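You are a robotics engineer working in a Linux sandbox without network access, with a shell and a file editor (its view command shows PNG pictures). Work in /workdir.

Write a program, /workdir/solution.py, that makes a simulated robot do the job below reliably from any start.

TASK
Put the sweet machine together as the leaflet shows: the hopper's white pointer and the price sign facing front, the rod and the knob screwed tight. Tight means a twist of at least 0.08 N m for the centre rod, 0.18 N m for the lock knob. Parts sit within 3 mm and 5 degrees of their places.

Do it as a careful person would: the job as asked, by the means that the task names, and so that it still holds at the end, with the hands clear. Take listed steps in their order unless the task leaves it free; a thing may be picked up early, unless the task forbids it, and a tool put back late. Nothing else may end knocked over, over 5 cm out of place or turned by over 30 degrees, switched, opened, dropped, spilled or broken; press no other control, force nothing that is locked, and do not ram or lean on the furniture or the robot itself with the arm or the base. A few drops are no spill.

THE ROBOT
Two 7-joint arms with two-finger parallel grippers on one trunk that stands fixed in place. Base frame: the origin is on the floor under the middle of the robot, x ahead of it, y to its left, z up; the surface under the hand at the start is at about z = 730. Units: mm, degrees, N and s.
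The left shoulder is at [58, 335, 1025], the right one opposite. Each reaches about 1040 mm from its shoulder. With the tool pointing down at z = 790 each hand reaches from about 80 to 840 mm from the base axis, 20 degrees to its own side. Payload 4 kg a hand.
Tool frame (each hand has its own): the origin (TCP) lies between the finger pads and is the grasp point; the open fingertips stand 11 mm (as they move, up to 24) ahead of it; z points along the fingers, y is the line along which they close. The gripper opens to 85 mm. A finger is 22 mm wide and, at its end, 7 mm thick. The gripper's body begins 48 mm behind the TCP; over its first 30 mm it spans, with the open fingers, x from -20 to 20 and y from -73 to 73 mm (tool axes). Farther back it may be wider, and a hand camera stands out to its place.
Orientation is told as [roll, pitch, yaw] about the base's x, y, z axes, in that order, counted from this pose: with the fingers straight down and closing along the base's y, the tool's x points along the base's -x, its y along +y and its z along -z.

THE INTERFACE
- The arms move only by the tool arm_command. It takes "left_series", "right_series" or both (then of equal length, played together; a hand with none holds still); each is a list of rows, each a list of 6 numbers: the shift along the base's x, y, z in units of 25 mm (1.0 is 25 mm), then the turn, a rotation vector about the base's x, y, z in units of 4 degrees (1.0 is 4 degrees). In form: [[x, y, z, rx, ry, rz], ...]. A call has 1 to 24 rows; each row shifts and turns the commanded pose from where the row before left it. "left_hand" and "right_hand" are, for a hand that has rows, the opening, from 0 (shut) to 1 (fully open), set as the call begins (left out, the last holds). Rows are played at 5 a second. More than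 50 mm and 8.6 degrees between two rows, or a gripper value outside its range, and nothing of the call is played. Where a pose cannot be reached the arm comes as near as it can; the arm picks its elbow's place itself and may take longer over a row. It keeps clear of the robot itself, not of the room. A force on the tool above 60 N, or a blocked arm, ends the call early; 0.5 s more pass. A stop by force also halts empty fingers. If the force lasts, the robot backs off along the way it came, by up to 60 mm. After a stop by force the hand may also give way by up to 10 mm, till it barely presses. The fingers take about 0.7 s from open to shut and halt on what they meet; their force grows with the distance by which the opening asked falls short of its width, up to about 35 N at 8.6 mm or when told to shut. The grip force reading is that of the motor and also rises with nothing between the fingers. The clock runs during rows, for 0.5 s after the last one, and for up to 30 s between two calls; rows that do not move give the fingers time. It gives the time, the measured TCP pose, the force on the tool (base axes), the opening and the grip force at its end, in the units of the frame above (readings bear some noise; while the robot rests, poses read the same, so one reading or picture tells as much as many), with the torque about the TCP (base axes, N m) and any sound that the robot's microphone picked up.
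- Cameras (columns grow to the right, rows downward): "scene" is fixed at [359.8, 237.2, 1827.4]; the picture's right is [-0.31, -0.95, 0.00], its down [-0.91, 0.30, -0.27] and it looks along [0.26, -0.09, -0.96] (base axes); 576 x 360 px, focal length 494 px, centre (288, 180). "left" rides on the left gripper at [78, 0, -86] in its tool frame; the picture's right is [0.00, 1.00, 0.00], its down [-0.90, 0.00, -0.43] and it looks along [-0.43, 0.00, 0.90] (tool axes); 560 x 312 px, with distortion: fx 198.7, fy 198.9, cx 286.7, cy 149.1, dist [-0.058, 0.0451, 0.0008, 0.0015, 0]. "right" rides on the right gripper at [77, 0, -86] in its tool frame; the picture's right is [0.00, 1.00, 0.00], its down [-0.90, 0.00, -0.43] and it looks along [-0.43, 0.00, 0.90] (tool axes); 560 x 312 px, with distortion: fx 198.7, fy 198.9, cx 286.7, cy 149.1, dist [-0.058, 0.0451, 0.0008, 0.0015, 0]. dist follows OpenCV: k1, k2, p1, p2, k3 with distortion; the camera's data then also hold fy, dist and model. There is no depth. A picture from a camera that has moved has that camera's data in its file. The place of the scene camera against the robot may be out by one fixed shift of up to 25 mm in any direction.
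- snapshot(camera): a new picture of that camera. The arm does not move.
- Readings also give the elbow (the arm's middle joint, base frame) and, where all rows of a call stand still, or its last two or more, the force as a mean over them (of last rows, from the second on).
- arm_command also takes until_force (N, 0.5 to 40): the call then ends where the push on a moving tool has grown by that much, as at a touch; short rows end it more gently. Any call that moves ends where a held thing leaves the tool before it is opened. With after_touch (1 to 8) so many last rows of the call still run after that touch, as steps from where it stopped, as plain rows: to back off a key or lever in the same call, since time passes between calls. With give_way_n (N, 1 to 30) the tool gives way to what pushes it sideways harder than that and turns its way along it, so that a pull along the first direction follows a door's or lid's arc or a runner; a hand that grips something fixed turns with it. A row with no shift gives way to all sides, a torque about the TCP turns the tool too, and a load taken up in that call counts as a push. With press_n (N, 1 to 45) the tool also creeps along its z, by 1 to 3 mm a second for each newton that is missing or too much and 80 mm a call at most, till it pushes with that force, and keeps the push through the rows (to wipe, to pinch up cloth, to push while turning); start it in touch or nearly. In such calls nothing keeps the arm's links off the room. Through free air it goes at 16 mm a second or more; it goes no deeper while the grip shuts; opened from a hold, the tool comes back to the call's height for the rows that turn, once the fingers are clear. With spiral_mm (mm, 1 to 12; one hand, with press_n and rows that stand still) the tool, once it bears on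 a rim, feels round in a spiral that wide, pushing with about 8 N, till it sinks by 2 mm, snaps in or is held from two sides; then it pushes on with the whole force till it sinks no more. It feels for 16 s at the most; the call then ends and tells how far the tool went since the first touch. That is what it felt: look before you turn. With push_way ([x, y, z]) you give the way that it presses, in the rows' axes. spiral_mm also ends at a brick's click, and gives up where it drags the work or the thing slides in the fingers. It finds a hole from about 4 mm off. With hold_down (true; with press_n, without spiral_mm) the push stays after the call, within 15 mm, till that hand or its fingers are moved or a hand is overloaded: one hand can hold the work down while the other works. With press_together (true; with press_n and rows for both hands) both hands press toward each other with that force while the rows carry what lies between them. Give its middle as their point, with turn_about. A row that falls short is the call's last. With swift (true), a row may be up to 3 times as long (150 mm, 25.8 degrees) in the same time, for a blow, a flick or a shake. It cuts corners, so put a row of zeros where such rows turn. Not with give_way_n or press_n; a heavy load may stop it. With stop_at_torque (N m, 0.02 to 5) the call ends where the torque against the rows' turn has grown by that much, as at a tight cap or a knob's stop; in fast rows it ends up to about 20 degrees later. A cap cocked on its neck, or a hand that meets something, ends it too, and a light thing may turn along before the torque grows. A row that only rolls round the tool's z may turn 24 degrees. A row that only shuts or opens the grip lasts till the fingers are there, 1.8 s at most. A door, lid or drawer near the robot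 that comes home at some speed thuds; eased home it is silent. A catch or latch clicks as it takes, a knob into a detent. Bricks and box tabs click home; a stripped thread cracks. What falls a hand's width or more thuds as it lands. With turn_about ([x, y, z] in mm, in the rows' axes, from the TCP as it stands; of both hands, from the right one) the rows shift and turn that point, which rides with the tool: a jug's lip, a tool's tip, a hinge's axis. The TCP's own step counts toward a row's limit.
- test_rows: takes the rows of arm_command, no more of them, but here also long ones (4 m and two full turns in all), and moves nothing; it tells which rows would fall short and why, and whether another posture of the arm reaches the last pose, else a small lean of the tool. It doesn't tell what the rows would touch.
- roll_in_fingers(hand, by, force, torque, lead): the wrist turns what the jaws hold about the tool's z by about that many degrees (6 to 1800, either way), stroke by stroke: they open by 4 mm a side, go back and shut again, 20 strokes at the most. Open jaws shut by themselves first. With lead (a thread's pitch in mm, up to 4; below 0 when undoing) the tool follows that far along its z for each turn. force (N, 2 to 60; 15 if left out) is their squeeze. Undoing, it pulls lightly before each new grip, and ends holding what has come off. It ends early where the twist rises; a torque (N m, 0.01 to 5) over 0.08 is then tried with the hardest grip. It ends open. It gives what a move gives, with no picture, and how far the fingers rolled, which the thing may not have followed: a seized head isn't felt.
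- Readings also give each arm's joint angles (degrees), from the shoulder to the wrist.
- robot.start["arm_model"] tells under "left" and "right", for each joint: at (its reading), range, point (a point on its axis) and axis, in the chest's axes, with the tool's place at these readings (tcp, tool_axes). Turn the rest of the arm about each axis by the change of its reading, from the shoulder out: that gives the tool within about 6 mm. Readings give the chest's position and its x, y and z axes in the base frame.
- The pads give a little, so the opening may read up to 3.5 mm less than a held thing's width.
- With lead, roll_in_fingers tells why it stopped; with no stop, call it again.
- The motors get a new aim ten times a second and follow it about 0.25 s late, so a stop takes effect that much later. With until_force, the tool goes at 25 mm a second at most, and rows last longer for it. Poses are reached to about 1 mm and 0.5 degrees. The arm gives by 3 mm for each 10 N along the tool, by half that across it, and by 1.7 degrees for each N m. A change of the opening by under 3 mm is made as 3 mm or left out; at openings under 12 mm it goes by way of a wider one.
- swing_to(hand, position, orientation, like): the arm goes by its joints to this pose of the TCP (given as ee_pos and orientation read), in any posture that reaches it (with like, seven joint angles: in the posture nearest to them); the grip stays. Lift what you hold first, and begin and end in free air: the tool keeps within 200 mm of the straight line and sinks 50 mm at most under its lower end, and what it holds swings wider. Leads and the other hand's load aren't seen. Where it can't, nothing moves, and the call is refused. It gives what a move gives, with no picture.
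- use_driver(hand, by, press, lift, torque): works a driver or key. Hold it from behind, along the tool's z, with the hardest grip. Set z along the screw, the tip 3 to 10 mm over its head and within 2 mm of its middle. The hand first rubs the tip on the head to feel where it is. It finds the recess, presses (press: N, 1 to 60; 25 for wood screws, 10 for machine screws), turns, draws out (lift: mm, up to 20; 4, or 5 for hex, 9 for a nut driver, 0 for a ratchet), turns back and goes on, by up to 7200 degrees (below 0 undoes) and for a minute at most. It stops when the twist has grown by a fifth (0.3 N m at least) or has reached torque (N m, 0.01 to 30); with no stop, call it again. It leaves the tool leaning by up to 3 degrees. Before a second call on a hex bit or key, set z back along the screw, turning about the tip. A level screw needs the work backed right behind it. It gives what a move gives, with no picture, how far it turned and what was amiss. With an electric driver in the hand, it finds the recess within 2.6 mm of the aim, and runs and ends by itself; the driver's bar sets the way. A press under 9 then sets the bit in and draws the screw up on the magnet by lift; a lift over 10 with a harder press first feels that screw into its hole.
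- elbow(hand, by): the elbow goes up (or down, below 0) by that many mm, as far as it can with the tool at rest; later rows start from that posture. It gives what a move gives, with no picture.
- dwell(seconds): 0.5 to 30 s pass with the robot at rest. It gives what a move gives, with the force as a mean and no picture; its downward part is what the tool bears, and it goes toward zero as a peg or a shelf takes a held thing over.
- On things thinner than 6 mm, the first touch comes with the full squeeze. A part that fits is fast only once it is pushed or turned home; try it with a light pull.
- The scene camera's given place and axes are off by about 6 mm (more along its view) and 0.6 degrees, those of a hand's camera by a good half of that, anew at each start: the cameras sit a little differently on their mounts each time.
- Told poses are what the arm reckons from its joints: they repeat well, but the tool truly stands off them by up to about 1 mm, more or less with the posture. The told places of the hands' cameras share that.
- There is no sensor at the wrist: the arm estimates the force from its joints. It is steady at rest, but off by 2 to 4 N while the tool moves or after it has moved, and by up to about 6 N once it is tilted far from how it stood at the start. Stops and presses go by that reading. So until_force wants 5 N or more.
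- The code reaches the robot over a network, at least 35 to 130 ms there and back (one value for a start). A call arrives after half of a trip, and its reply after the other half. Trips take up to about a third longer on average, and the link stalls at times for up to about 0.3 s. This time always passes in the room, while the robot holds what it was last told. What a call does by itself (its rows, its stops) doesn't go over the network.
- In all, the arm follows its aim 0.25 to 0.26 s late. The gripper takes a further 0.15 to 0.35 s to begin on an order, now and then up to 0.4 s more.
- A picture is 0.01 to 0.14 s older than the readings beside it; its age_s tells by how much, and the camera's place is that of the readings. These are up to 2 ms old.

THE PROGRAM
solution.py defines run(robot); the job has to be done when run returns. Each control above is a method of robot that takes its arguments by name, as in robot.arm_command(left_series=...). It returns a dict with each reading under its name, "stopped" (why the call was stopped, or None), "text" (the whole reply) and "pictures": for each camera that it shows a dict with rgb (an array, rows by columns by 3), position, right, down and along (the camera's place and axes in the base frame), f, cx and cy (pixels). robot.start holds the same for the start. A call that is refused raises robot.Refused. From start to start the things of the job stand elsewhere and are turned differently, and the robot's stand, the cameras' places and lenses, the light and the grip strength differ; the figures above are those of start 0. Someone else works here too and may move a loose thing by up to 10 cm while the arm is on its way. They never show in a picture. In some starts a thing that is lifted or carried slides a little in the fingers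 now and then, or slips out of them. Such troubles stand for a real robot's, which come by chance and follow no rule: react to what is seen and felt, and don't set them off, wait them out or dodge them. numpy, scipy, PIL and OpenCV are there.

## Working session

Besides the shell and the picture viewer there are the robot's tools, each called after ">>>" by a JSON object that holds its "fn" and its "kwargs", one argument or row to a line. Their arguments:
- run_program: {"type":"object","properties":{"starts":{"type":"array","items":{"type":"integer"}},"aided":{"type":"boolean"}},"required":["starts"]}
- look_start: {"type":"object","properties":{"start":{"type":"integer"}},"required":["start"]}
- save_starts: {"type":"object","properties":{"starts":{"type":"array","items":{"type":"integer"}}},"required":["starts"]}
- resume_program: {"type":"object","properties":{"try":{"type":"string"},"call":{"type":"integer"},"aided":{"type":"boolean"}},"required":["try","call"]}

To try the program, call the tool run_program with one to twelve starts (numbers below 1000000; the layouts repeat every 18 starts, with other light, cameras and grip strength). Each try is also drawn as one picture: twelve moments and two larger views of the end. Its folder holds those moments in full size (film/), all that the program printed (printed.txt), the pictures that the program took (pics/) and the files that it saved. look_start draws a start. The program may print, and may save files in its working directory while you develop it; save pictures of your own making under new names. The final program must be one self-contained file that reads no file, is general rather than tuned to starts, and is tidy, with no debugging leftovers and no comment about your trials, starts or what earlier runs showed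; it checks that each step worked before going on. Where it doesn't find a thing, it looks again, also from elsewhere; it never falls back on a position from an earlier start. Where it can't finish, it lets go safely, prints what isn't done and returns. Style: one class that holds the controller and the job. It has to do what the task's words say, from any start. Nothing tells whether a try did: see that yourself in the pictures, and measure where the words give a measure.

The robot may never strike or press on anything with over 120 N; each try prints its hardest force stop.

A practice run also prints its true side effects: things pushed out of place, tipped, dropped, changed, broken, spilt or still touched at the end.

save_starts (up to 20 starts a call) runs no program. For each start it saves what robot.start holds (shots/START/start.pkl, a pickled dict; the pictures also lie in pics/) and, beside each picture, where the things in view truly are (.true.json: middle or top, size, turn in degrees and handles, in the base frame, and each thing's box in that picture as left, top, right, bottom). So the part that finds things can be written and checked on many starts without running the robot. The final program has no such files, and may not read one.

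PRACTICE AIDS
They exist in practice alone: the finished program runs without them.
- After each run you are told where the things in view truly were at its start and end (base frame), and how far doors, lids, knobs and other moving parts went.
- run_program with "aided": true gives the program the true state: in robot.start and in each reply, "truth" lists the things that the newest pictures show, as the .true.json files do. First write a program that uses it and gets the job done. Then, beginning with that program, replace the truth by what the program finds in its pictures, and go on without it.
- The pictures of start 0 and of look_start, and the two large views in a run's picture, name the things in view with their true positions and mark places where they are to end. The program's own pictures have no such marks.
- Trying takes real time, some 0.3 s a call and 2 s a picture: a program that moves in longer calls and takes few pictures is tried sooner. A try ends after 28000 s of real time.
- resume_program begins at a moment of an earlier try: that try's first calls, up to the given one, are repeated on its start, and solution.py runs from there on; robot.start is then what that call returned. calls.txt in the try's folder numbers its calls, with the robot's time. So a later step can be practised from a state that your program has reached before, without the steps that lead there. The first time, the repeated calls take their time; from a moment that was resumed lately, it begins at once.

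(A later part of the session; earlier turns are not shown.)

```bash
cd /workdir; ls; ls dev tmp runs | head -120; wc -l dev/*.py solution.py
```

```text
dev
dev_bak1
dev_bak2
dev_bak3
pics
runs
shots
solution.py
start0
tmp
dev:
a_geom.py
b2_search.py
b_vision.py
build.sh
bundle.py
bundle2.py
c_grip.py
crop.py
d_parts.py
e1.py
e2.py
e3.py
e4.py
e5.py
e_plan.py
g_ctl.py
kin.py
lib0.py
lib1.py
mont.py
shapefit.py
tools.py
x_dev.py
x_drop.py
x_phys.py
x_run.py
x_wind.py

runs:
016_start0
016_start11
016_start13
016_start16
016_start17
016_start2
016_start3
016_start4
016_start5
016_start7
016_start8
016_start9
017_start0
017_start2
017_start4
017_start9
018_start0
018_start1
018_start2
018_start3
018_start5
018_start9
019_start1
019_start3
019_start5
019_start9
020_start4
020_start7
021_start10000
021_start11009
021_start11014
021_start12001
021_start12008
021_start13010
022_start0
022_start1
023_start20
023_start21
023_start22
023_start23
023_start24
023_start25
024_start22
024_start23
024_start26
024_start27
024_start28
024_start38

tmp:
a.png
a.txt
b.png
b.txt
b1.py
base4.pkl
bd.py
bd2.py
bd3.py
bundle.pkl
c.png
c.py
c1.py
c2.py
cams.pkl
cams2.pkl
cb.py
cp.py
e1.py
e2.py
e30.py
e31.py
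e32.py
e33.py
ed.py
end.py
g.py
g2.py
g3.py
g4.py
g5.py
g5.txt
g6.py
g7.py
h.py
h1.py
h2.py
k.py
l.py
l.sh
   244 dev/a_geom.py
   247 dev/b2_search.py
   154 dev/b_vision.py
   100 dev/bundle.py
    29 dev/bundle2.py
    30 dev/c_grip.py
    12 dev/crop.py
   232 dev/d_parts.py
    21 dev/e1.py
    24 dev/e2.py
    12 dev/e3.py
    38 dev/e4.py
    18 dev/e5.py
   315 dev/e_plan.py
   849 dev/g_ctl.py
    29 dev/kin.py
    44 dev/lib0.py
    45 dev/lib1.py
    21 dev/mont.py
    83 dev/shapefit.py
    82 dev/tools.py
    85 dev/x_dev.py
    40 dev/x_drop.py
   132 dev/x_phys.py
     5 dev/x_run.py
    24 dev/x_wind.py
  2161 solution.py
  5076 total
```

```bash
cd /workdir; cat dev/g_ctl.py
```

```text
# ---------------------------------------------------------------- the robot and the job

SURVEY = np.array([(520, 440), (700, 330), (480, 220), (660, 90), (480, -40)])
USUAL_POSTURE = [-27, 15, 0, 90, 0, 75, 0]
THREAD = 6 * 360
PITCH = 1.0


class Trouble(Exception):
    """A step did not work."""


class Assembler:
    def __init__(self, robot):
        self.robot = robot
        self.state = dict(robot.start)
        self.arms = {hand: make_arm(robot.start["arm_model"][hand], robot.start["chest position"]) for hand in HANDS}
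        self.aims = {hand: self.tool(hand) for hand in HANDS}
        self.cameras = {hand: Record(error=np.zeros(7)) for hand in HANDS}
        self.parts = catalogue()
        self.things = fixtures() | self.parts
        self.poses = {}  # of the things on the table
        self.seated = {}  # the poses of the mounted parts in the base's frame
        self.doubtful = []  # mounted parts that did not pass their check
        self.missing = {}  # where things that have to be found again were last
        self.ghosts = []  # (name, pose) where a part seemed to lie but could not be taken
        self.held = None
        self.working = "left"
        self.parked = set()
        self.table = None  # an outline within which there is table for sure

    # ------------------------------------------------------------ moving

    def call(self, control, **arguments):
        try:
            reply = getattr(self.robot, control)(**arguments)
        except self.robot.Refused as refusal:
            raise Trouble(f"refused: {refusal}") from refusal
        self.state.update(reply)
        return reply

    def tool(self, hand):
        pose = shift(*self.state[hand + "_ee_pos"])
        pose[:3, :3] = Rotation.from_euler("xyz", self.state[hand + "_orientation"], degrees=True).as_matrix()
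        return pose @ DOWN

    def opening(self, hand):
        return self.state[hand + "_opening"]

    def play(self, hand, poses, opening=None, **options):
        """Takes the tool through the poses; gives why it stopped early, if it did."""
        rows = [(difference(a, b) / [25, 25, 25, 4, 4, 4]).tolist() for a, b in zip([self.aims[hand]] + poses, poses)]
        if opening is not None:
            options[hand + "_hand"] = float(np.clip(opening / 85, 0, 1))
        size = int(np.ceil(len(rows) / np.ceil(len(rows) / 24)))
        for first in range(0, len(rows), size):
            reply = self.call("arm_command", **{hand + "_series": rows[first:first + size]}, **options)
            stop = reply["stopped"] or (any("out of reach" in key for key in reply) and "fell short")
            self.aims[hand] = self.tool(hand) if stop else poses[min(first + size, len(rows)) - 1]
            if stop and "left the tool" in stop:
                raise Trouble("it slipped from the fingers")
            if stop:
                return stop
        return None

    def glide(self, hand, target, step=30.0, angle=6.0, **options):
        start = self.aims[hand]
        change = difference(start, target)
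        count = max(1, int(np.ceil(max(norm(change[:3]) / step, norm(change[3:]) / angle))))
        poses = []
        for share in np.arange(1, count + 1) / count:
            pose = twist(change * share)
            pose[:3, :3] = pose[:3, :3] @ start[:3, :3]
            poses.append(shift(*start[:3, 3]) @ pose)
        return self.play(hand, poses, **options)

    def rest(self, hand):
        """Lets the arm come to rest and counts further moves from where it truly stands."""
        self.call("dwell", seconds=0.5)
        self.aims[hand] = self.tool(hand)

    def settle(self, hand, target, within=0.4, tries=3):
        """Brings the tool onto a near target, as exactly as it goes."""
        for _ in range(tries):
            error = difference(self.tool(hand), target)
            if norm(error[:3]) < within and norm(error[3:]) < within:
                return
            self.glide(hand, target, step=5, until_force=12)
            self.rest(hand)

    def lower(self, hand, goal, beyond=3.0):
        """Lowers the tool gently to the goal, or beyond, till it touches; gives how far it stays over the goal."""
        self.glide(hand, shift(z=-beyond) @ goal, step=1.0, until_force=6)
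        self.rest(hand)
        return self.tool(hand)[2, 3] - goal[2, 3]

    def grip(self, hand, opening):
        self.play(hand, [self.aims[hand]], opening)
        return self.opening(hand)

    def placed(self, without=None):
        """The bodies on the table and in the machine, with their poses."""
        poses = dict(self.poses)
        if "base" in poses and without != "base":
            poses |= {name: poses["base"] @ seat for name, seat in self.seated.items()}
        return [(self.things[name].body, pose) for name, pose in poses.items() if name != without]

    def laden(self, hand):
        return bool(self.held) and self.held.hand == hand

    def held_pose(self):
        return self.tool(self.held.hand) @ self.held.offset

    def load(self, hand):
        """The bodies that move with the tool, with their poses in it."""
        load = [(gripper_shape(round(self.opening(hand))), np.eye(4))]
        if self.laden(hand):
            load.append((self.parts[self.held.name].body, self.held.offset))
        return load

    def obstacles(self, hand):
        """What is in this hand's way, the other hand and its forearm included."""
        other = other_hand(hand)
        tool = self.tool(other)
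        wrist = tool[:3, 3] - self.arms[other].hand * tool[:3, 2]
        way = unit(np.array(self.state[other + "_elbow"]) - wrist)
        forearm = shift(*wrist) @ turn("z", heading(way)) @ turn("y", np.degrees(np.arccos(way[2])))
        return self.placed() + [(body, tool @ offset) for body, offset in self.load(other)] + [
            (LIMB, forearm), (LIMB, tool @ shift(z=-470))]

    def wound_up(self, hand):
        """Whether the arm has left its usual posture, in which the elbow is up and the wrist bent down."""
        _, shoulder, swivel, _, forearm, wrist, _ = self.state[hand + "_joint angles"]
        return shoulder < -20 or abs(swivel) > 95 or abs(forearm) > 135 or wrist < -25

    def unwind(self, hand):
        """Lifts the tool high over the table and swings the arm back into its usual posture."""
        for inward in (0, 60, 60):
            here = self.aims[hand]
            way = unit(parking(hand)[:2, 3] - here[:2, 3]) * inward
            if here[2, 3] < TABLE + 340:
                raised = within_reach(self.arms[hand], shift(*way, TABLE + 380 - here[2, 3]) @ here, 690)
                self.glide(hand, raised, step=10, until_force=15)
        places = [shift(x, y * side_of(hand), 70) @ parking(hand) for x, y in ((0, 0), (80, -200), (0, -350), (130, 0))]
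        for pose in places if self.aims[hand][2, 3] > TABLE + 200 else ():
            angles = Rotation.from_matrix((pose @ DOWN)[:3, :3]).as_euler("xyz", degrees=True)
            with contextlib.suppress(Trouble):
                self.call("swing_to", hand=hand, position=pose[:3, 3].tolist(), orientation=angles.tolist(),
                          like=USUAL_POSTURE)
                break
        self.rest(hand)

    def travel(self, hand, target, opening=None):
        """Goes to the target through free air, and opens the fingers there if they are empty."""
        self.parked.discard(hand)
        for attempt in range(3):
            if attempt == 2 or self.wound_up(hand):
                self.unwind(hand)
            roll = self.state[hand + "_joint angles"][6] * self.arms[hand].roll_sign
            poses = route(self.arms[hand], self.aims[hand], roll, target, self.load(hand), self.obstacles(hand))
            if poses is None:
                raise Trouble(f"no free way for the {hand} hand")
            stop = self.play(hand, poses + [target])
            if stop not in (None, "fell short"):
                raise Trouble(stop)
            if stop or abs(self.state[hand + "_joint angles"][2]) > 40:
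                self.call("elbow", hand=hand, by=200)
                self.aims[hand] = self.tool(hand)
            if stop is None:
                if opening is not None and not self.laden(hand) and abs(opening - self.opening(hand)) > 3:
                    self.grip(hand, opening)
                return
        raise Trouble(f"the {hand} hand does not get there")

    def park(self, hand):
        self.travel(hand, parking(hand), 85)
        self.parked.add(hand)

    def use(self, hand):
        """Makes room for this hand to work."""
        if other_hand(hand) not in self.parked:
            self.park(other_hand(hand))
        self.working = hand

    # ------------------------------------------------------------ looking

    def view_in(self, reply, hand):
        return make_view(reply["pictures"][hand], self.cameras[hand], self.tool(hand), self.opening(hand))

    def look(self, hand):
        self.rest(hand)
        return self.view_in(self.call("snapshot", camera=hand), hand)

    def viewpoints(self, hand, point, span, leans=range(-20, 51, 10)):
        """Free tool poses that show the point from about that far, one for each side, the easiest first."""
        found, obstacles = [], self.obstacles(hand)
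        for facing in range(0, 360, 30):
            poses = np.array([looking_at(point, facing, lean, span + more) for more in (0, 40, 80) for lean in leans])
            costs = strain(self.arms[hand], poses) + [more + (lean / 30) ** 2 for more in range(3) for lean in leans]
            for cost, pose in sorted(zip(costs, poses), key=lambda pair: pair[0]):
                if np.isfinite(cost) and room([(gripper_shape(85), pose)], obstacles, 35.0) >= 35:
                    found.append(Record(cost=cost, pose=pose, facing=facing, side=-turn("z", facing)[:3, 0]))
                    break
        return sorted(found, key=lambda viewpoint: viewpoint.cost)

    def look_round(self, point, span, count, hand=None):
        """Views of the point from several sides."""
        if hand is None:
            hand = min(HANDS, key=lambda hand: norm(point - self.arms[hand].shoulder) - 100 * (hand == self.working)
                       + 500 * self.laden(hand))
        self.use(hand)
        viewpoints = self.viewpoints(hand, point, span, range(-10, 51, 10))
        chosen, views = viewpoints[:1], []
        while len(chosen) < min(count, len(viewpoints)):
            chosen.append(max(viewpoints, key=lambda one: min(
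                abs(wrap(one.facing - other.facing)) or -np.inf for other in chosen) - 8 * one.cost))
        for viewpoint in sorted(chosen, key=lambda one: to_coordinates(self.arms[hand], one.pose)[5]):
            with contextlib.suppress(Trouble):
                self.travel(hand, viewpoint.pose, 85)
                views.append(self.look(hand))
        return views

    def look_from(self, hand, point, sides, span, leans):
        """A view of the point from as near one of the sides as the hand gets; the idle hand keeps to its own half."""
        viewpoints = [one for one in self.viewpoints(hand, point, span, leans)
                      if hand == self.working or one.side[1] * side_of(hand) > 0.4]
        views = []
        for viewpoint in sorted(viewpoints, key=lambda one: one.cost - 6 * np.dot(sides, one.side).max())[:3]:
            with contextlib.suppress(Trouble):
                self.travel(hand, viewpoint.pose, 85)
                views.append(self.look(hand))
                break
        if hand != self.working:
            self.use(self.working)
        return views

    def scan(self, offset=(0, 0)):
        """Views of the whole table from high up."""
        views = []
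        for hand in HANDS:
            self.use(hand)
            side = side_of(hand)
            for x, y in (SURVEY + offset) * [1, side] + [0, min(60 * side, 0)]:
                self.travel(hand, within_reach(self.arms[hand], looking_at((x, y, TABLE), 90 * side, 18, 430)), 85)
                views.append(self.look(hand))
        return views

    # ------------------------------------------------------------ finding things

    def survey(self):
        """Finds the base, corrects the cameras' mounts on it, and finds all else."""
        for offset in ((0, 0), (-40, 20), (30, -30)):
            views = [self.view_in(self.robot.start, hand) for hand in HANDS if not any(offset)] + self.scan(offset)
            sheets = [lay_out(view, WORKTOP, 6.0) for view in views]
            for name in ("base", "leaflet"):
                self.poses[name] = self.candidates(name, sheets)[0][1]
            if self.calibrate(views):
                break
            print("base: it is not where it was; looking again")
        else:
            raise LookupError("the base is not found")
        sheets = [lay_out(view, WORKTOP, 3.0) for view in views]
        found = {}
        for name in SEARCH_ORDER:
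            found[name] = self.candidates(name, sheets)
            self.poses[name] = found[name][0][1]
        for name in SEARCH_ORDER:
            if not self.decide(name, found[name], views):
                self.missing[name] = found[name][0][1]
        self.table = cv2.convexHull(np.float32(np.vstack(
            [apply(pose, body.corners)[:, :2] for body, pose in self.placed("leaflet")])))

    def calibrate(self, views):
        """Fits the base's pose and the cameras' errors together. Tells whether all close views agree with them."""
        guess, body, close = upright(self.poses["base"]), self.things["base"].body, []
        for hand in HANDS[::-1]:
            close += self.look_round(apply(guess, [20, -25, 40]), 260, 4, hand)
        views = views + close

        def place(x):
            self.cameras["left"].error, self.cameras["right"].error = x[3:10], x[10:]
            return [guess @ shift(*x[:2]) @ turn("z", x[2])] * len(views)

        x, _ = fit([(view, body, ()) for view in views], place, [10, 10, 5] + [3, 3, 4, 0.4, 0.4, 0.4, 0.3] * 2,
                   (4, 4, 3, 3, 2, 2, 1.5, 1.5, 1, 1, 0.8, 0.8))
        shares = [refine([view], body, place(x)[0], (), (0.3,) * 6, (1, 0.8))[1] for view in close]
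        agreed = min(shares, default=0) > 0.33
        self.poses["base"] = place(x * agreed)[0]
        return agreed

    def candidates(self, name, sheets):
        """The poses at which the sheets seem to show the thing, each with its score, the best first."""
        thing, found = self.things[name], []
        guesses = [(1.25, self.poses["block"] @ berth, RESTING) for berth in thing.berths if "block" in self.poses]
        guesses += [(1.0, self.missing[name], RESTING)] if name in self.missing else []
        lost = apply(self.missing[name], thing.body.middle) if name in self.missing.keys() & self.parts else None
        if lost is not None and norm((lost - self.poses["base"][:3, 3])[:2]) < 200:
            guesses += [(1.0, self.poses["base"] @ shift(z=height) @ thing.seat @ turn("z", angle), PERCHED)
                        for height in (0, 7) for angle in range(0, int(thing.period), 180 if np.isinf(thing.key) else 15)]
< truncated lines 302-571 >
...t to a pose: up first, and away from the table's edge, then across."""
        hand, target = self.held.hand, pose @ inverse(self.held.offset)
        self.use(hand)
        here = self.aims[hand]
        if target[2, 3] > here[2, 3]:
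            inward = unit(self.table.mean((0, 1)) - here[:2, 3]) * np.clip(70 - self.inland(here[:2, 3]), 0, 50)
            self.travel(hand, within_reach(self.arms[hand], shift(*inward, target[2, 3] - here[2, 3]) @ here, 722))
        self.travel(hand, target)
        if not self.holding():
            raise Trouble("it slipped from the fingers")

    def let_go(self, way):
        """Opens the fingers and draws them away by a shift in the base's axes."""
        hand, opening = self.held.hand, self.held.grasp.opening
        self.held = None
        self.grip(hand, opening)
        self.glide(hand, shift(*way) @ self.aims[hand], step=5, until_force=15)

    def put_down(self, pose):
        """Sets the held part on the table, or feels it back into the block."""
        held, chances = self.held, first_chances(0, 0, (1, 1, 0.1))
        self.bring(shift(z=30) @ pose)
        self.review_grip()
        for _ in range(12 if self.parts[held.name].berths else 1):
            x, y, _ = likeliest(chances, False)
            goal = shift(x, y) @ pose @ inverse(held.offset)
            self.glide(held.hand, shift(z=22) @ goal, step=5, until_force=8)
            if self.lower(held.hand, goal, 6.0) < 8:
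                break
            chances = after_miss(chances, (x, y, 0), False)
        self.poses[held.name] = pose
        self.let_go(-50 * goal[:3, 2])

    def put_back(self):
        """Returns the held part to where it was taken; one from the other hand goes to a free spot."""
        held, part, pose = self.held, self.parts[self.held.name], self.held.origin
        spots = self.free_spots(held.name, self.held_pose()[:2, 3])
        choices = [[self.poses["block"] @ berth for berth in part.berths if "block" in self.poses]] + [
            [shift(*spot) @ turn("z", angle) @ rest for spot in spots for angle in ALL_ROUND for rest in rests]
            for rests in (part.stands + part.rests + part.tumbles, [lying(part.body, DOWN @ held.offset)])]
        for poses in filter(None, choices):
            if pose is None:
                pose = spare_place(self.arms[held.hand], self.load(held.hand), poses, self.placed())
        if pose is None:
            raise Trouble("there is no place for it")
        self.put_down(pose)
        self.missing[held.name] = self.poses.pop(held.name)
        self.ghosts.append((held.name, pose))

    def put_in(self, step):
        name, hand = self.held.name, self.held.hand
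        part = self.parts[name]
        seat = inverse(self.poses["base"]) @ step.target
        again = self.threaded()
        if not again:
            self.bring(shift(z=part.entry + part.hover) @ step.target)
            self.insert(seat, step.drop)
        if part.screwed:
            self.screw(hand, again)
        self.missing[name] = self.poses["base"] @ seat
        self.let_go((max(part.entry - step.drop, 25) + HOVER) * UP)
        self.check(name, seat, step.drop)

    def insert(self, seat, drop):
        """Lowers the held part to its seat, or drop over it. Where it catches, it is lifted and tried a little aside."""
        held, hand, part = self.held, self.held.hand, self.parts[self.held.name]
        keyed, foot = part.key > part.entry, part.body.corners[part.body.corners[:, 2] < 3]
        self.measure_held(True, part.slim)
        self.settle(hand, shift(z=part.entry + part.hover) @ self.poses["base"] @ seat @ inverse(held.offset), 2.0, 1)
        angle = heading((inverse(self.poses["base"] @ seat) @ self.tool(hand))[:2, 0])
        centre = 0.7 * apply(inverse(seat), self.seated[part.host][:3, 3]) * [1, 1, 0] if part.host else 0
        chances = first_chances(centre, angle, (1.5, 0.8, 0.8 if keyed else 0.1))
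        caught, home = part.entry + 1, drop + 2.0 if drop else part.leeway
        if part.screwed:
            aside = shift(*4.5 * unit(self.tool(hand)[:2, 1])) @ self.poses["base"] @ seat @ inverse(held.offset)
            self.settle(hand, shift(z=part.entry + 6) @ aside)
            caught = self.lower(hand, aside, 0.0)
            home = caught - 2.3
            self.glide(hand, shift(z=4) @ self.aims[hand])
        for peck in range(28):
            x, y, yaw = likeliest(chances, keyed)
            frame, offset = self.poses["base"] @ seat, held.offset
            goal = frame @ shift(x, y) @ turn("z", yaw) @ inverse(offset)
            self.settle(hand, shift(z=caught + 3) @ goal, tries=2)
            left = self.lower(hand, goal, 0.5 - drop if drop else 3.0) - 0.05 * peck
            if not self.holding():
                raise Trouble("it slipped from the fingers")
            reached = inverse(frame) @ self.tool(hand)
            if left < home and not part.screwed:
                self.measure_held()
                heights = apply(reached @ held.offset, foot)[:, 2]
                pushed_up = (heights - apply(reached @ offset, foot)[:, 2]).max()
                left = min(left + max(pushed_up - 0.7, 0), heights.max() - 0.5)
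            if left < home:
                return
            tried = difference(np.eye(4), reached @ offset)[[0, 1, 5]]
            if not keyed and left < part.key:
                keyed, chances = True, first_chances(tried * [0.7, 0.7, 0], angle, (0.5, 0.5, 0.7))
            chances, caught = after_miss(chances, tried, keyed, part.play), left + 0.05 * peck
            self.glide(hand, shift(z=3.5) @ self.aims[hand])
            if peck % 5 == 1 and not part.screwed:
                afresh = peck % 10 == 6 and caught > part.entry - 8 and self.lift_out(12)
                self.measure_held(afresh, peck % 10 == 6)
        held.troubles += 1
        raise Trouble("it does not go in")

    def swing_of(self, hand, axis):
        """The turns about the axis, from the tool's pose, between which the hand can go; a multiple of 60 apart."""
        tool, load, obstacles = self.tool(hand), gripper_shape(50), self.placed()
        ends = []
        for way in (-10, 10):
            angle = 0
            while abs(angle) < 300:
                pose = about(axis, angle + way) @ tool
                if strain(self.arms[hand], pose) > 2.6 or room([(load, shift(z=8) @ pose)], obstacles, 5.0) < 3:
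                    break
                angle += way
            ends.append(angle)
        stroke = min((ends[1] - ends[0]) // 60 * 60, 240)
        if not stroke:
            raise Trouble("no room to turn")
        first = np.clip(stroke / 2, ends[0] + stroke, ends[1])
        return first, first - stroke

    def turn_hand(self, hand, start, axis, angles, sink=0.0, step=8.0, **options):
        """Turns the tool, from its start pose, between two angles about the upright axis."""
        count = max(1, int(np.ceil(abs(angles[1] - angles[0]) / step)))
        poses = [shift(z=-sink * share) @ about(axis, angles[0] + (angles[1] - angles[0]) * share) @ start
                 for share in np.arange(1, count + 1) / count]
        return self.play(hand, poses, **options)

    def screw(self, hand, again):
        """Turns the held part down its thread, stroke by stroke, till it stands fast in the fingers or has to."""
        part, start, width = self.parts[self.held.name], self.tool(hand), self.opening(hand)
        axis = (start @ self.held.offset)[:3, 3]
        first, last = self.swing_of(hand, axis)
        height = self.over_seat(self.held.name, self.held_pose())
        angle, turned, twists = 0, THREAD - 360 * max(height, 1) / PITCH if again else 0, []
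        while turned < THREAD + 1400:
            if angle == last:
                self.grip(hand, width + 12)
                self.turn_hand(hand, start, axis, (last, first), step=20, swift=True)
                self.rest(hand)
                self.settle(hand, about(axis, first) @ start, 1.0)
                self.grip(hand, 0)
                if not self.holding():
                    raise Trouble("it is not on its thread")
                angle = first
            step = min(angle - last, 20 if turned > THREAD - 600 else 120)
            sink = step / 360 * PITCH * (turned < THREAD + 180)
            jammed = self.turn_hand(hand, start, axis, (angle, angle - step), sink, stop_at_torque=0.7)
            if jammed and turned < THREAD - 360:
                raise Trouble("it jams on its thread")
            start, angle, turned = shift(z=-sink) @ start, angle - step, turned + step
            if turned > THREAD - 600:
                twists.append(self.state[hand + "_moment"][2])
            spread = part.flats and turned > THREAD - 360 and self.opening(hand) > width + 0.8
            slipping = turned > THREAD + 420 and np.mean(twists[-12:]) > np.mean(twists[:12]) + 0.1
            if jammed or spread or slipping:
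                return

    def check(self, name, seat, drop=0.0):
        """Looks whether the part that was let go sits in its seat; looks from more sides before saying no."""
        part, hand = self.parts[name], self.working
        views = [self.look(hand)]
        for sides in ([(0, -1)], [(1, -0.3), (-1, -0.3)] + [(0.5, 1)] * bool(part.badge)):
            expected = self.poses[name] = self.poses["base"] @ seat
            for side in sides:
                views += self.look_from(hand, apply(expected, part.body.middle), [self.poses["base"][:3, :2] @ side],
                                        200, (-20, -10, 0))
            del self.poses[name]
            pose, share = self.measure(name, expected, views, expected, (1, 1, 2, 2, 2, 2),
                                       MISFITS + [(0, 0, height, 0, 0, 0) for height in np.arange(18, drop + 4, 6)])
            twin = self.truer_twin(name, pose, views)
            pose = pose if twin is None else pose @ twin
            error = difference(*(there @ shift(*part.body.middle) for there in (self.poses["base"] @ seat, pose)))
            sits = share > 0.3 and norm(error[:3]) < 2.8 and norm(error[3:5]) < 3.8 and abs(error[5]) < 4.5
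            if sits and (not part.badge or badge_shown(views, part, pose, self.placed(name)) > 0.05):
                break
        if share > 0.3:
            self.poses[name] = pose
            del self.missing[name]
        if not sits:
            raise Trouble("it does not sit right")
        self.seated[name] = inverse(self.poses["base"]) @ self.poses.pop(name)

    # ------------------------------------------------------------ the job

    def get_clear(self, keep=True):
        """After a trouble: draws the hands away. A part that is still held is kept, once, or else put back."""
        for hand in sorted(set(HANDS) - self.parked, key=self.laden):
            self.rest(hand)
            if self.laden(hand):
                self.held.troubles += 1
                with contextlib.suppress(Trouble):
                    if self.holding() and not self.threaded() and self.lift_out(12):
                        if keep and self.held.troubles < 2:
                            return
                        self.put_back()
                self.rest(hand)
            if self.laden(hand):
                if self.holding() and not self.threaded():
                    with contextlib.suppress(Trouble):
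                        self.glide(hand, shift(z=TABLE - self.aims[hand][2, 3]) @ self.aims[hand], 4, until_force=6)
                self.missing[self.held.name], self.held = self.held_pose(), None
            self.grip(hand, self.opening(hand) + 14)
            self.glide(hand, self.aims[hand] @ shift(z=-60), step=5, until_force=15)
            raised = shift(z=max(TABLE + 250 - self.aims[hand][2, 3], 20)) @ self.aims[hand]
            self.glide(hand, within_reach(self.arms[hand], raised), step=20)

    def next_step(self, name):
        """Finds whatever is missing, and plans what to do next with the part."""
        if "base" in self.missing:
            self.relocate_base()
        for thing in SEARCH_ORDER:
            if thing in self.missing:
                self.relocate(thing)
        part, pose = self.parts[name], self.held_pose() if self.held else self.poses[name]
        return plan(self.arms, part, pose, self.poses["base"] @ part.seat, self.free_spots(name, pose[:2, 3]),
                    self.placed(name), self.held)

    def mount(self, name):
        troubles = 0
        for _ in range(40):
            try:
                step = self.next_step(name)
                if step is None:
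                    if not self.held and self.over_seat(name, self.poses[name]) < 5:
                        self.doubtful.append(name)
                        self.seated[name] = inverse(self.poses["base"]) @ self.poses.pop(name)
                        return
                    if not self.held:
                        self.ghosts.append((name, self.poses[name]))
                        self.missing[name] = self.poses.pop(name)
                    raise Trouble("there is no way to go on with it")
                if self.held and self.threaded():
                    step = Record(grasp=None, final=True, target=self.poses["base"] @ self.parts[name].seat, drop=0.0)
                if step.grasp:
                    self.take(name, step)
                elif step.final:
                    self.put_in(step)
                    return
                else:
                    self.put_down(step.target)
            except Trouble as trouble:
                troubles += 1
                if troubles > 10:
                    break
                print(f"{name}: {trouble}; trying again")
                self.get_clear()
        raise LookupError(f"the {name} cannot be mounted")

    def recheck(self, name):
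        """Looks again at a part that only stands in its place, and mounts it anew if it has shifted."""
        self.missing[name] = self.poses["base"] @ self.seated.pop(name)
        try:
            self.check(name, self.parts[name].seat)
        except Trouble as trouble:
            print(f"{name}: {trouble}; trying again")
            self.mount(name)

    def assemble(self):
        try:
            self.survey()
            for name in self.parts:
                self.mount(name)
            for name in ("catch dish", "price sign"):
                self.recheck(name)
            print("The sweet machine is together.")
        except (Trouble, LookupError) as trouble:
            print(f"Stopped: {trouble}. Not mounted:", ", ".join(name for name in self.parts if name not in self.seated))
            with contextlib.suppress(Trouble):
                self.get_clear(keep=False)
        if self.doubtful:
            print("Out of reach, and perhaps not quite in place:", ", ".join(self.doubtful))
        try:
            self.park(self.working)
        except Trouble as trouble:
            print("The hand is not parked:", trouble)
```

```bash
cd /workdir; sed -n 292,575p dev/g_ctl.py
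```

```text
    def candidates(self, name, sheets):
        """The poses at which the sheets seem to show the thing, each with its score, the best first."""
        thing, found = self.things[name], []
        guesses = [(1.25, self.poses["block"] @ berth, RESTING) for berth in thing.berths if "block" in self.poses]
        guesses += [(1.0, self.missing[name], RESTING)] if name in self.missing else []
        lost = apply(self.missing[name], thing.body.middle) if name in self.missing.keys() & self.parts else None
        if lost is not None and norm((lost - self.poses["base"][:3, 3])[:2]) < 200:
            guesses += [(1.0, self.poses["base"] @ shift(z=height) @ thing.seat @ turn("z", angle), PERCHED)
                        for height in (0, 7) for angle in range(0, int(thing.period), 180 if np.isinf(thing.key) else 15)]
        for score, pose in search(sheets, thing, self.placed(name), guesses, lost):
            failures = sum(other == name and alike(pose, ghost) and norm((pose - ghost)[:3] @ [*thing.body.middle, 1]) < 12
                           for other, ghost in self.ghosts)
            found.append((score * 0.8 ** failures, pose))
        return sorted(found, key=lambda pair: -pair[0])

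    def candidates_near(self, name, views, point, radius):
        sheets = [lay_out(view, point[:2] + [[-radius], [radius]], 3.0) for view in views]
        return self.candidates(name, sheets) if views else []

    def decide(self, name, found, views, least=0.36):
        """Settles on one of the candidates, after closer looks if they leave a doubt. Tells whether there was one."""
        thing, looked, closer = self.things[name], [], []
        if convincing(thing, found) and self.orient(name, found[0][1], views):
            return True
        for score, pose in found:
            middle = apply(pose, thing.body.middle)
            if len(looked) < 3 and score > 0.6 * found[0][0] and all(norm(middle - other) > 50 for other in looked):
                looked.append(middle)
                self.poses[name] = pose
                views = self.look_round(middle, 240, 3)
                near = self.candidates_near(name, views, middle, norm(thing.body.high - thing.body.low) + middle[2] - TABLE)
                closer += [(0.7 * better + 0.3 * max(score, better / 2), pose, views) for better, pose in near[:1]]
                if near and near[0][0] > 0.52:
                    break
        self.poses.pop(name, None)
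        score, pose, views = max(closer, key=lambda entry: entry[0], default=(0, None, None))
        if score > least:
            self.orient(name, pose, views)
        return score > least

    def orient(self, name, pose, views):
        """Notes the thing's pose, choosing among its twins by its badge. Tells whether no doubt is left."""
        thing = self.things[name]
        self.poses[name] = pose
        if not thing.badge:
            return True
        before = self.missing.get(name, pose)
        twins = sorted((pose @ twin for twin in thing.badge.twins), key=lambda twin: norm(difference(before, twin)[3:]))
        shown = [badge_shown(views, thing, twin, self.placed(name)) for twin in twins]
        self.poses[name] = twins[likeliest_twin(shown)]
        return max(shown) > 0.1

    def truer_twin(self, name, pose, views, cover=()):
        """How the part is turned from this pose, if its badge shows that it is."""
        part = self.parts[name]
        twins = part.badge.twins if part.badge else ()
        shown = [badge_shown(views, part, pose @ twin, [*cover, *self.placed(name)]) for twin in twins]
        return twins[likeliest_twin(shown)] if twins and likeliest_twin(shown) else None

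    def gone(self, name, point, views):
        """Whether the thing lay near the point, but the views of that place do not show it."""
        body, pose = self.things[name].body, self.poses[name]
        if norm((apply(pose, body.middle) - point)[:2]) > 220:
            return False
        return 0 < refine(views, body, pose, self.placed(name), (1, 1, 0.5, 0.5, 0.5, 1.5))[1] < 0.33 * body.clarity

    def relocate(self, name, neighbours=True):
        """Looks for a missing thing round where it was last, then all over the table; and after its neighbours."""
        last = np.r_[apply(self.missing[name], self.things[name].body.middle)[:2], TABLE + 20]
        views = self.look_round(last, 340, 3)
        moved_too = [other for other in SEARCH_ORDER if neighbours and other in self.poses and self.gone(other, last, views)]
        self.missing |= {other: self.poses.pop(other) for other in moved_too}
        for other in moved_too:
            self.relocate(other, False)
        done = self.decide(name, self.candidates_near(name, views, last, 210), views)
        for offset, least in (((0, 0), 0.36), ((-130, 60), 0.33), ((70, -60), 0.28)):
            if not done:
                views = self.scan(offset)
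                found = self.candidates(name, [lay_out(view, WORKTOP, 3.0) for view in views])
                done = self.decide(name, found, views, least)
        if not done:
            raise LookupError(f"the {name} is not found")
        del self.missing[name]

    def relocate_base(self):
        for span in (340, 420):
            middle = apply(self.missing["base"], [20, -25, 40])
            views = self.look_round(middle, span, 4)
            fits = [self.machine_in(views, guess) for _, guess in self.candidates_near("base", views, middle, 260)[:5]]
            base, share = max(fits, key=lambda pair: pair[1], default=(None, 0))
            if share > 0.38:
                self.poses["base"] = base
                del self.missing["base"]
                return
        raise LookupError("the base is not found")

    def confirm(self, name, pose, views, cover):
        """A part's pose, refined from near views; the last of them has to show it where it is expected."""
        part, others = self.parts[name], cover + self.placed(name)
        berths = [shift(z=TABLE) @ berth for berth in part.berths]
        resting = any(alike(pose @ twin, rest) for rest in part.rests + part.tumbles + berths
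                      for twin in (part.badge.twins if part.badge else [np.eye(4)]))
        seen, _ = refine(views, part.body, pose, others, RESTING if resting else PERCHED, (5, 4, 3, 2, 1.5, 1, 1))
        _, share = refine(views[-1:], part.body, seen, others, (0.5,) * 6, (1.5, 1.2))
        if share < 0.4 * part.body.clarity or norm((seen - pose)[:3] @ [*part.body.middle, 1]) > 8:
            raise Trouble("it is not where it was")
        self.mind_badge(name, seen, views, cover)
        return seen

    def mind_badge(self, name, pose, views, cover):
        """Gives up the step if the part, held or about to be taken, proves to be turned otherwise than thought."""
        twin = self.truer_twin(name, pose, views, cover)
        if twin is None:
            return
        if self.held:
            held = self.held
            held.offset, held.origin = held.offset @ twin, None if held.origin is None else held.origin @ twin
            held.grasp = Record(**vars(held.grasp) | dict(pose=inverse(twin) @ held.grasp.pose))
        else:
            self.missing[name] = pose @ twin
        raise Trouble("it is the other way round")

    def machine_in(self, views, guess, cover=()):
        """The base's pose as the views show it and the parts on it, and the share of their edges met."""
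        items = [(self.things["base"].body, np.eye(4))]
        items += [(self.parts[name].body, seat) for name, seat in self.seated.items()]
        base = upright(guess)
        sightings = [(view, body, [*cover, *((other, base @ seat) for other, seat in items if other is not body)])
                     for view in views for body, _ in items]
        x, share = fit(sightings, lambda x: [base @ twist([*x[:3], 0, 0, x[3]]) @ seat for _, seat in items] * len(views),
                       (2, 2, 0.7, 1), (4, 3, 2, 1.5, 1, 1, 0.8))
        return base @ twist([*x[:3], 0, 0, x[3]]), share

    def measure(self, name, pose, views, pivot, prior, starts, cover=(), carried=()):
        """Fits the machine and a part at it. Gives the part's pose as the first view has it, and the lesser share.

        The part may have moved about the pivot, a pose, by about the prior from one of the starts.
        carried are views in which it lay in the same fingers as in the first, but elsewhere.
        """
        body, cover = self.parts[name].body, list(cover)
        bases, shares = zip(*(self.machine_in([view], self.poses["base"], cover + [(body, pose)]) for view in views))
        if max(shares) > 0.25:
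            self.poses["base"] = bases[0]
        elif len(views) > 1:
            self.missing["base"] = self.poses["base"]
            raise Trouble("the base is not where it was")
        frames = [base @ inverse(bases[0]) for base in bases] + [view.tool @ inverse(views[0].tool) for view in carried]
        sightings = [(view, body, cover * (view.camera is not views[0].camera) + self.placed(name))
                     for view in [*views, *carried]]
        pose, share = fit_part(sightings, frames, pose, pivot, prior, starts)
        return pose, min(share, max(shares))

    def look_aside(self, hand):
        """A view from close by, which shows the held part against another background."""
        here, load, obstacles = self.aims[hand], self.load(hand), self.placed()
        aside = max((shift(*way) @ here for way in itertools.product((-18, 18), (-18, 18), (30, 5))), key=lambda pose: (
            room([(body, pose @ offset) for body, offset in load], obstacles, 12.0) - strain(self.arms[hand], pose)))
        self.glide(hand, aside, step=5, until_force=10)
        view = self.look(hand)
        self.glide(hand, here, step=5, until_force=10)
        return view

    def measure_held(self, afresh=False, helped=False):
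        """Finds how the part lies in the fingers and where the machine is, with the other hand's help if need be.

        Afresh, it has to hang free.
        """
        held, part = self.held, self.parts[self.held.name]
        carried = [self.look_aside(held.hand)] if afresh else []
        views, tool = [self.look(held.hand)], self.tool(held.hand)
        if helped:
            front = -0.4 * self.poses["base"][:3, 1]
            views += self.look_from(other_hand(held.hand), apply(tool @ held.offset, part.body.middle),
                                    [front + tool[:3, 1], front - tool[:3, 1]], 230, (-45, -35, -25))
        cover = [(gripper_shape(round(self.opening(held.hand))), tool)]
        pose, share = self.measure(held.name, tool @ held.offset, views, tool, (3, 0.7, 3, 1.5, 4, 2.5),
                                   SLIDES if afresh or not part.slim else SLIDES[:1], cover, carried)
        if share < 0.38 and not helped:
            return self.measure_held(afresh, True)
        if share < 0.22:
            raise Trouble("it does not lie in the fingers as it should")
        held.offset = inverse(tool) @ pose
        if norm(difference(inverse(held.grasp.pose), held.offset)[3:]) > 15:
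            held.troubles += 1
            raise Trouble("it has swung round in the fingers")
        return self.mind_badge(held.name, pose, views, cover) if helped else None

    def review_grip(self):
        """Finds how the part lies in the fingers, away from the machine."""
        held, view = self.held, self.look(self.held.hand)
        seen, _ = fit_part([(view, self.parts[held.name].body, ())], [np.eye(4)], view.tool @ held.offset, view.tool,
                           (2, 0.7, 2, 1.5, 4, 1.5), SLIDES)
        held.offset = inverse(view.tool) @ seen

    def inland(self, point):
        """How far the point lies within the table's known part."""
        return cv2.pointPolygonTest(self.table, point[:2].tolist(), True)

    def free_spots(self, name, near):
        """Places well on the table with room for this part: two near the point, more in the middle."""
        grid = np.array(list(itertools.product(range(250, 850, 15), range(-600, 600, 15), [TABLE + 4])), float)
        body = self.parts[name].body
        radius = norm((body.high - body.low)[:2]) / 2
        inside = np.array([self.inland(point) for point in grid]) - 0.6 * radius
        free = np.min([distance(other.solids, apply(inverse(pose), grid)) for other, pose in self.placed(name)], 0)
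        free -= radius
        worth = np.where((free > 15) & (inside > 0), np.minimum(free, 70) + np.minimum(inside, 80) / 2, -np.inf)
        spots = []
        for centre in [near[:2]] * 2 + [(520, -50)] * 4:
            best = np.argmax(worth - norm(grid[:, :2] - centre) / 12)
            if np.isfinite(worth[best]):
                spots.append(grid[best, :2])
                worth[norm(grid - grid[best]) < 100] = -np.inf
        return spots

    # ------------------------------------------------------------ handling parts

    def take(self, name, step):
        """Takes the part from where it lies, or from the other hand."""
        hand, grasp, giver, cover = step.hand, step.grasp, self.held, []
        if giver:
            self.bring(step.meeting)
            self.review_grip()
            pose, self.working = self.held_pose(), hand
            cover = [(gripper_shape(round(giver.width)), self.tool(giver.hand))]
        else:
            self.use(hand)
            pose = self.poses[name]
        self.travel(hand, pose @ step.approach @ shift(z=-STANDOFF), 85)
        if not giver:
            self.missing[name] = self.poses.pop(name)
        views = [self.look(hand)]
        pose = self.confirm(name, pose, views, cover)
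        self.grip(hand, grasp.opening)
        self.glide(hand, pose @ step.approach @ shift(z=-25), step=4, until_force=10)
        pose = self.confirm(name, pose, views + [self.look(hand)], cover)
        self.ghosts += [] if giver else [(name, pose)]
        self.close_on(hand, pose @ step.approach, grasp)
        if giver:
            self.let_go(-STANDOFF * self.tool(giver.hand)[:3, 2])
        else:
            del self.missing[name], self.ghosts[-1]
        self.held = Record(name=name, hand=hand, grasp=grasp, offset=inverse(grasp.pose), origin=None if giver else pose,
                           width=self.opening(hand), troubles=0)
        if not giver and not self.lift_out(25):
            raise Trouble("it does not come free")

    def close_on(self, hand, target, grasp):
        """Brings the open fingers gently to the target and shuts them on the part."""
        self.settle(hand, target @ shift(z=-25), 0.7, 2)
        self.glide(hand, target, step=2, until_force=8)
        self.rest(hand)
        if norm(difference(self.tool(hand), target)[:3]) > 3 + grasp.slack:
            raise Trouble("the fingers meet something")
        self.settle(hand, target, 0.7, 2)
        if not max(grasp.width - 4.5, 1) < self.grip(hand, grasp.width - 13) < grasp.width + 4:
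            raise Trouble("the fingers miss it")

    def over_seat(self, name, pose):
        """How high the part is over its seat; endless if it is not in line with that."""
        x, y, z = apply(inverse(self.poses["base"] @ self.parts[name].seat), pose[:3, 3])
        return z if np.hypot(x, y) < 12 and z > -6 else np.inf

    def threaded(self):
        return self.parts[self.held.name].screwed and self.over_seat(self.held.name, self.held_pose()) < 4.5

    def lift_out(self, force):
        """Lifts the held part free of the table or the machine, unless it is screwed on. Tells whether that worked."""
        hand, pose = self.held.hand, self.held_pose()
        part = self.parts[self.held.name]
        inside = part.entry + part.hover - self.over_seat(self.held.name, pose)
        rise = max(inside, 5) if np.isfinite(inside) else LIFT
        return self.threaded() or not self.glide(hand, shift(z=rise) @ self.aims[hand], step=4, until_force=force)

    def holding(self):
        return abs(self.opening(self.held.hand) - self.held.width) < min(3, self.held.width / 2)

    def bring(self, pose):
        """Carries the held part to a pose: up first, and away from the table's edge, then across."""
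        hand, target = self.held.hand, pose @ inverse(self.held.offset)
        self.use(hand)
        here = self.aims[hand]
        if target[2, 3] > here[2, 3]:
```

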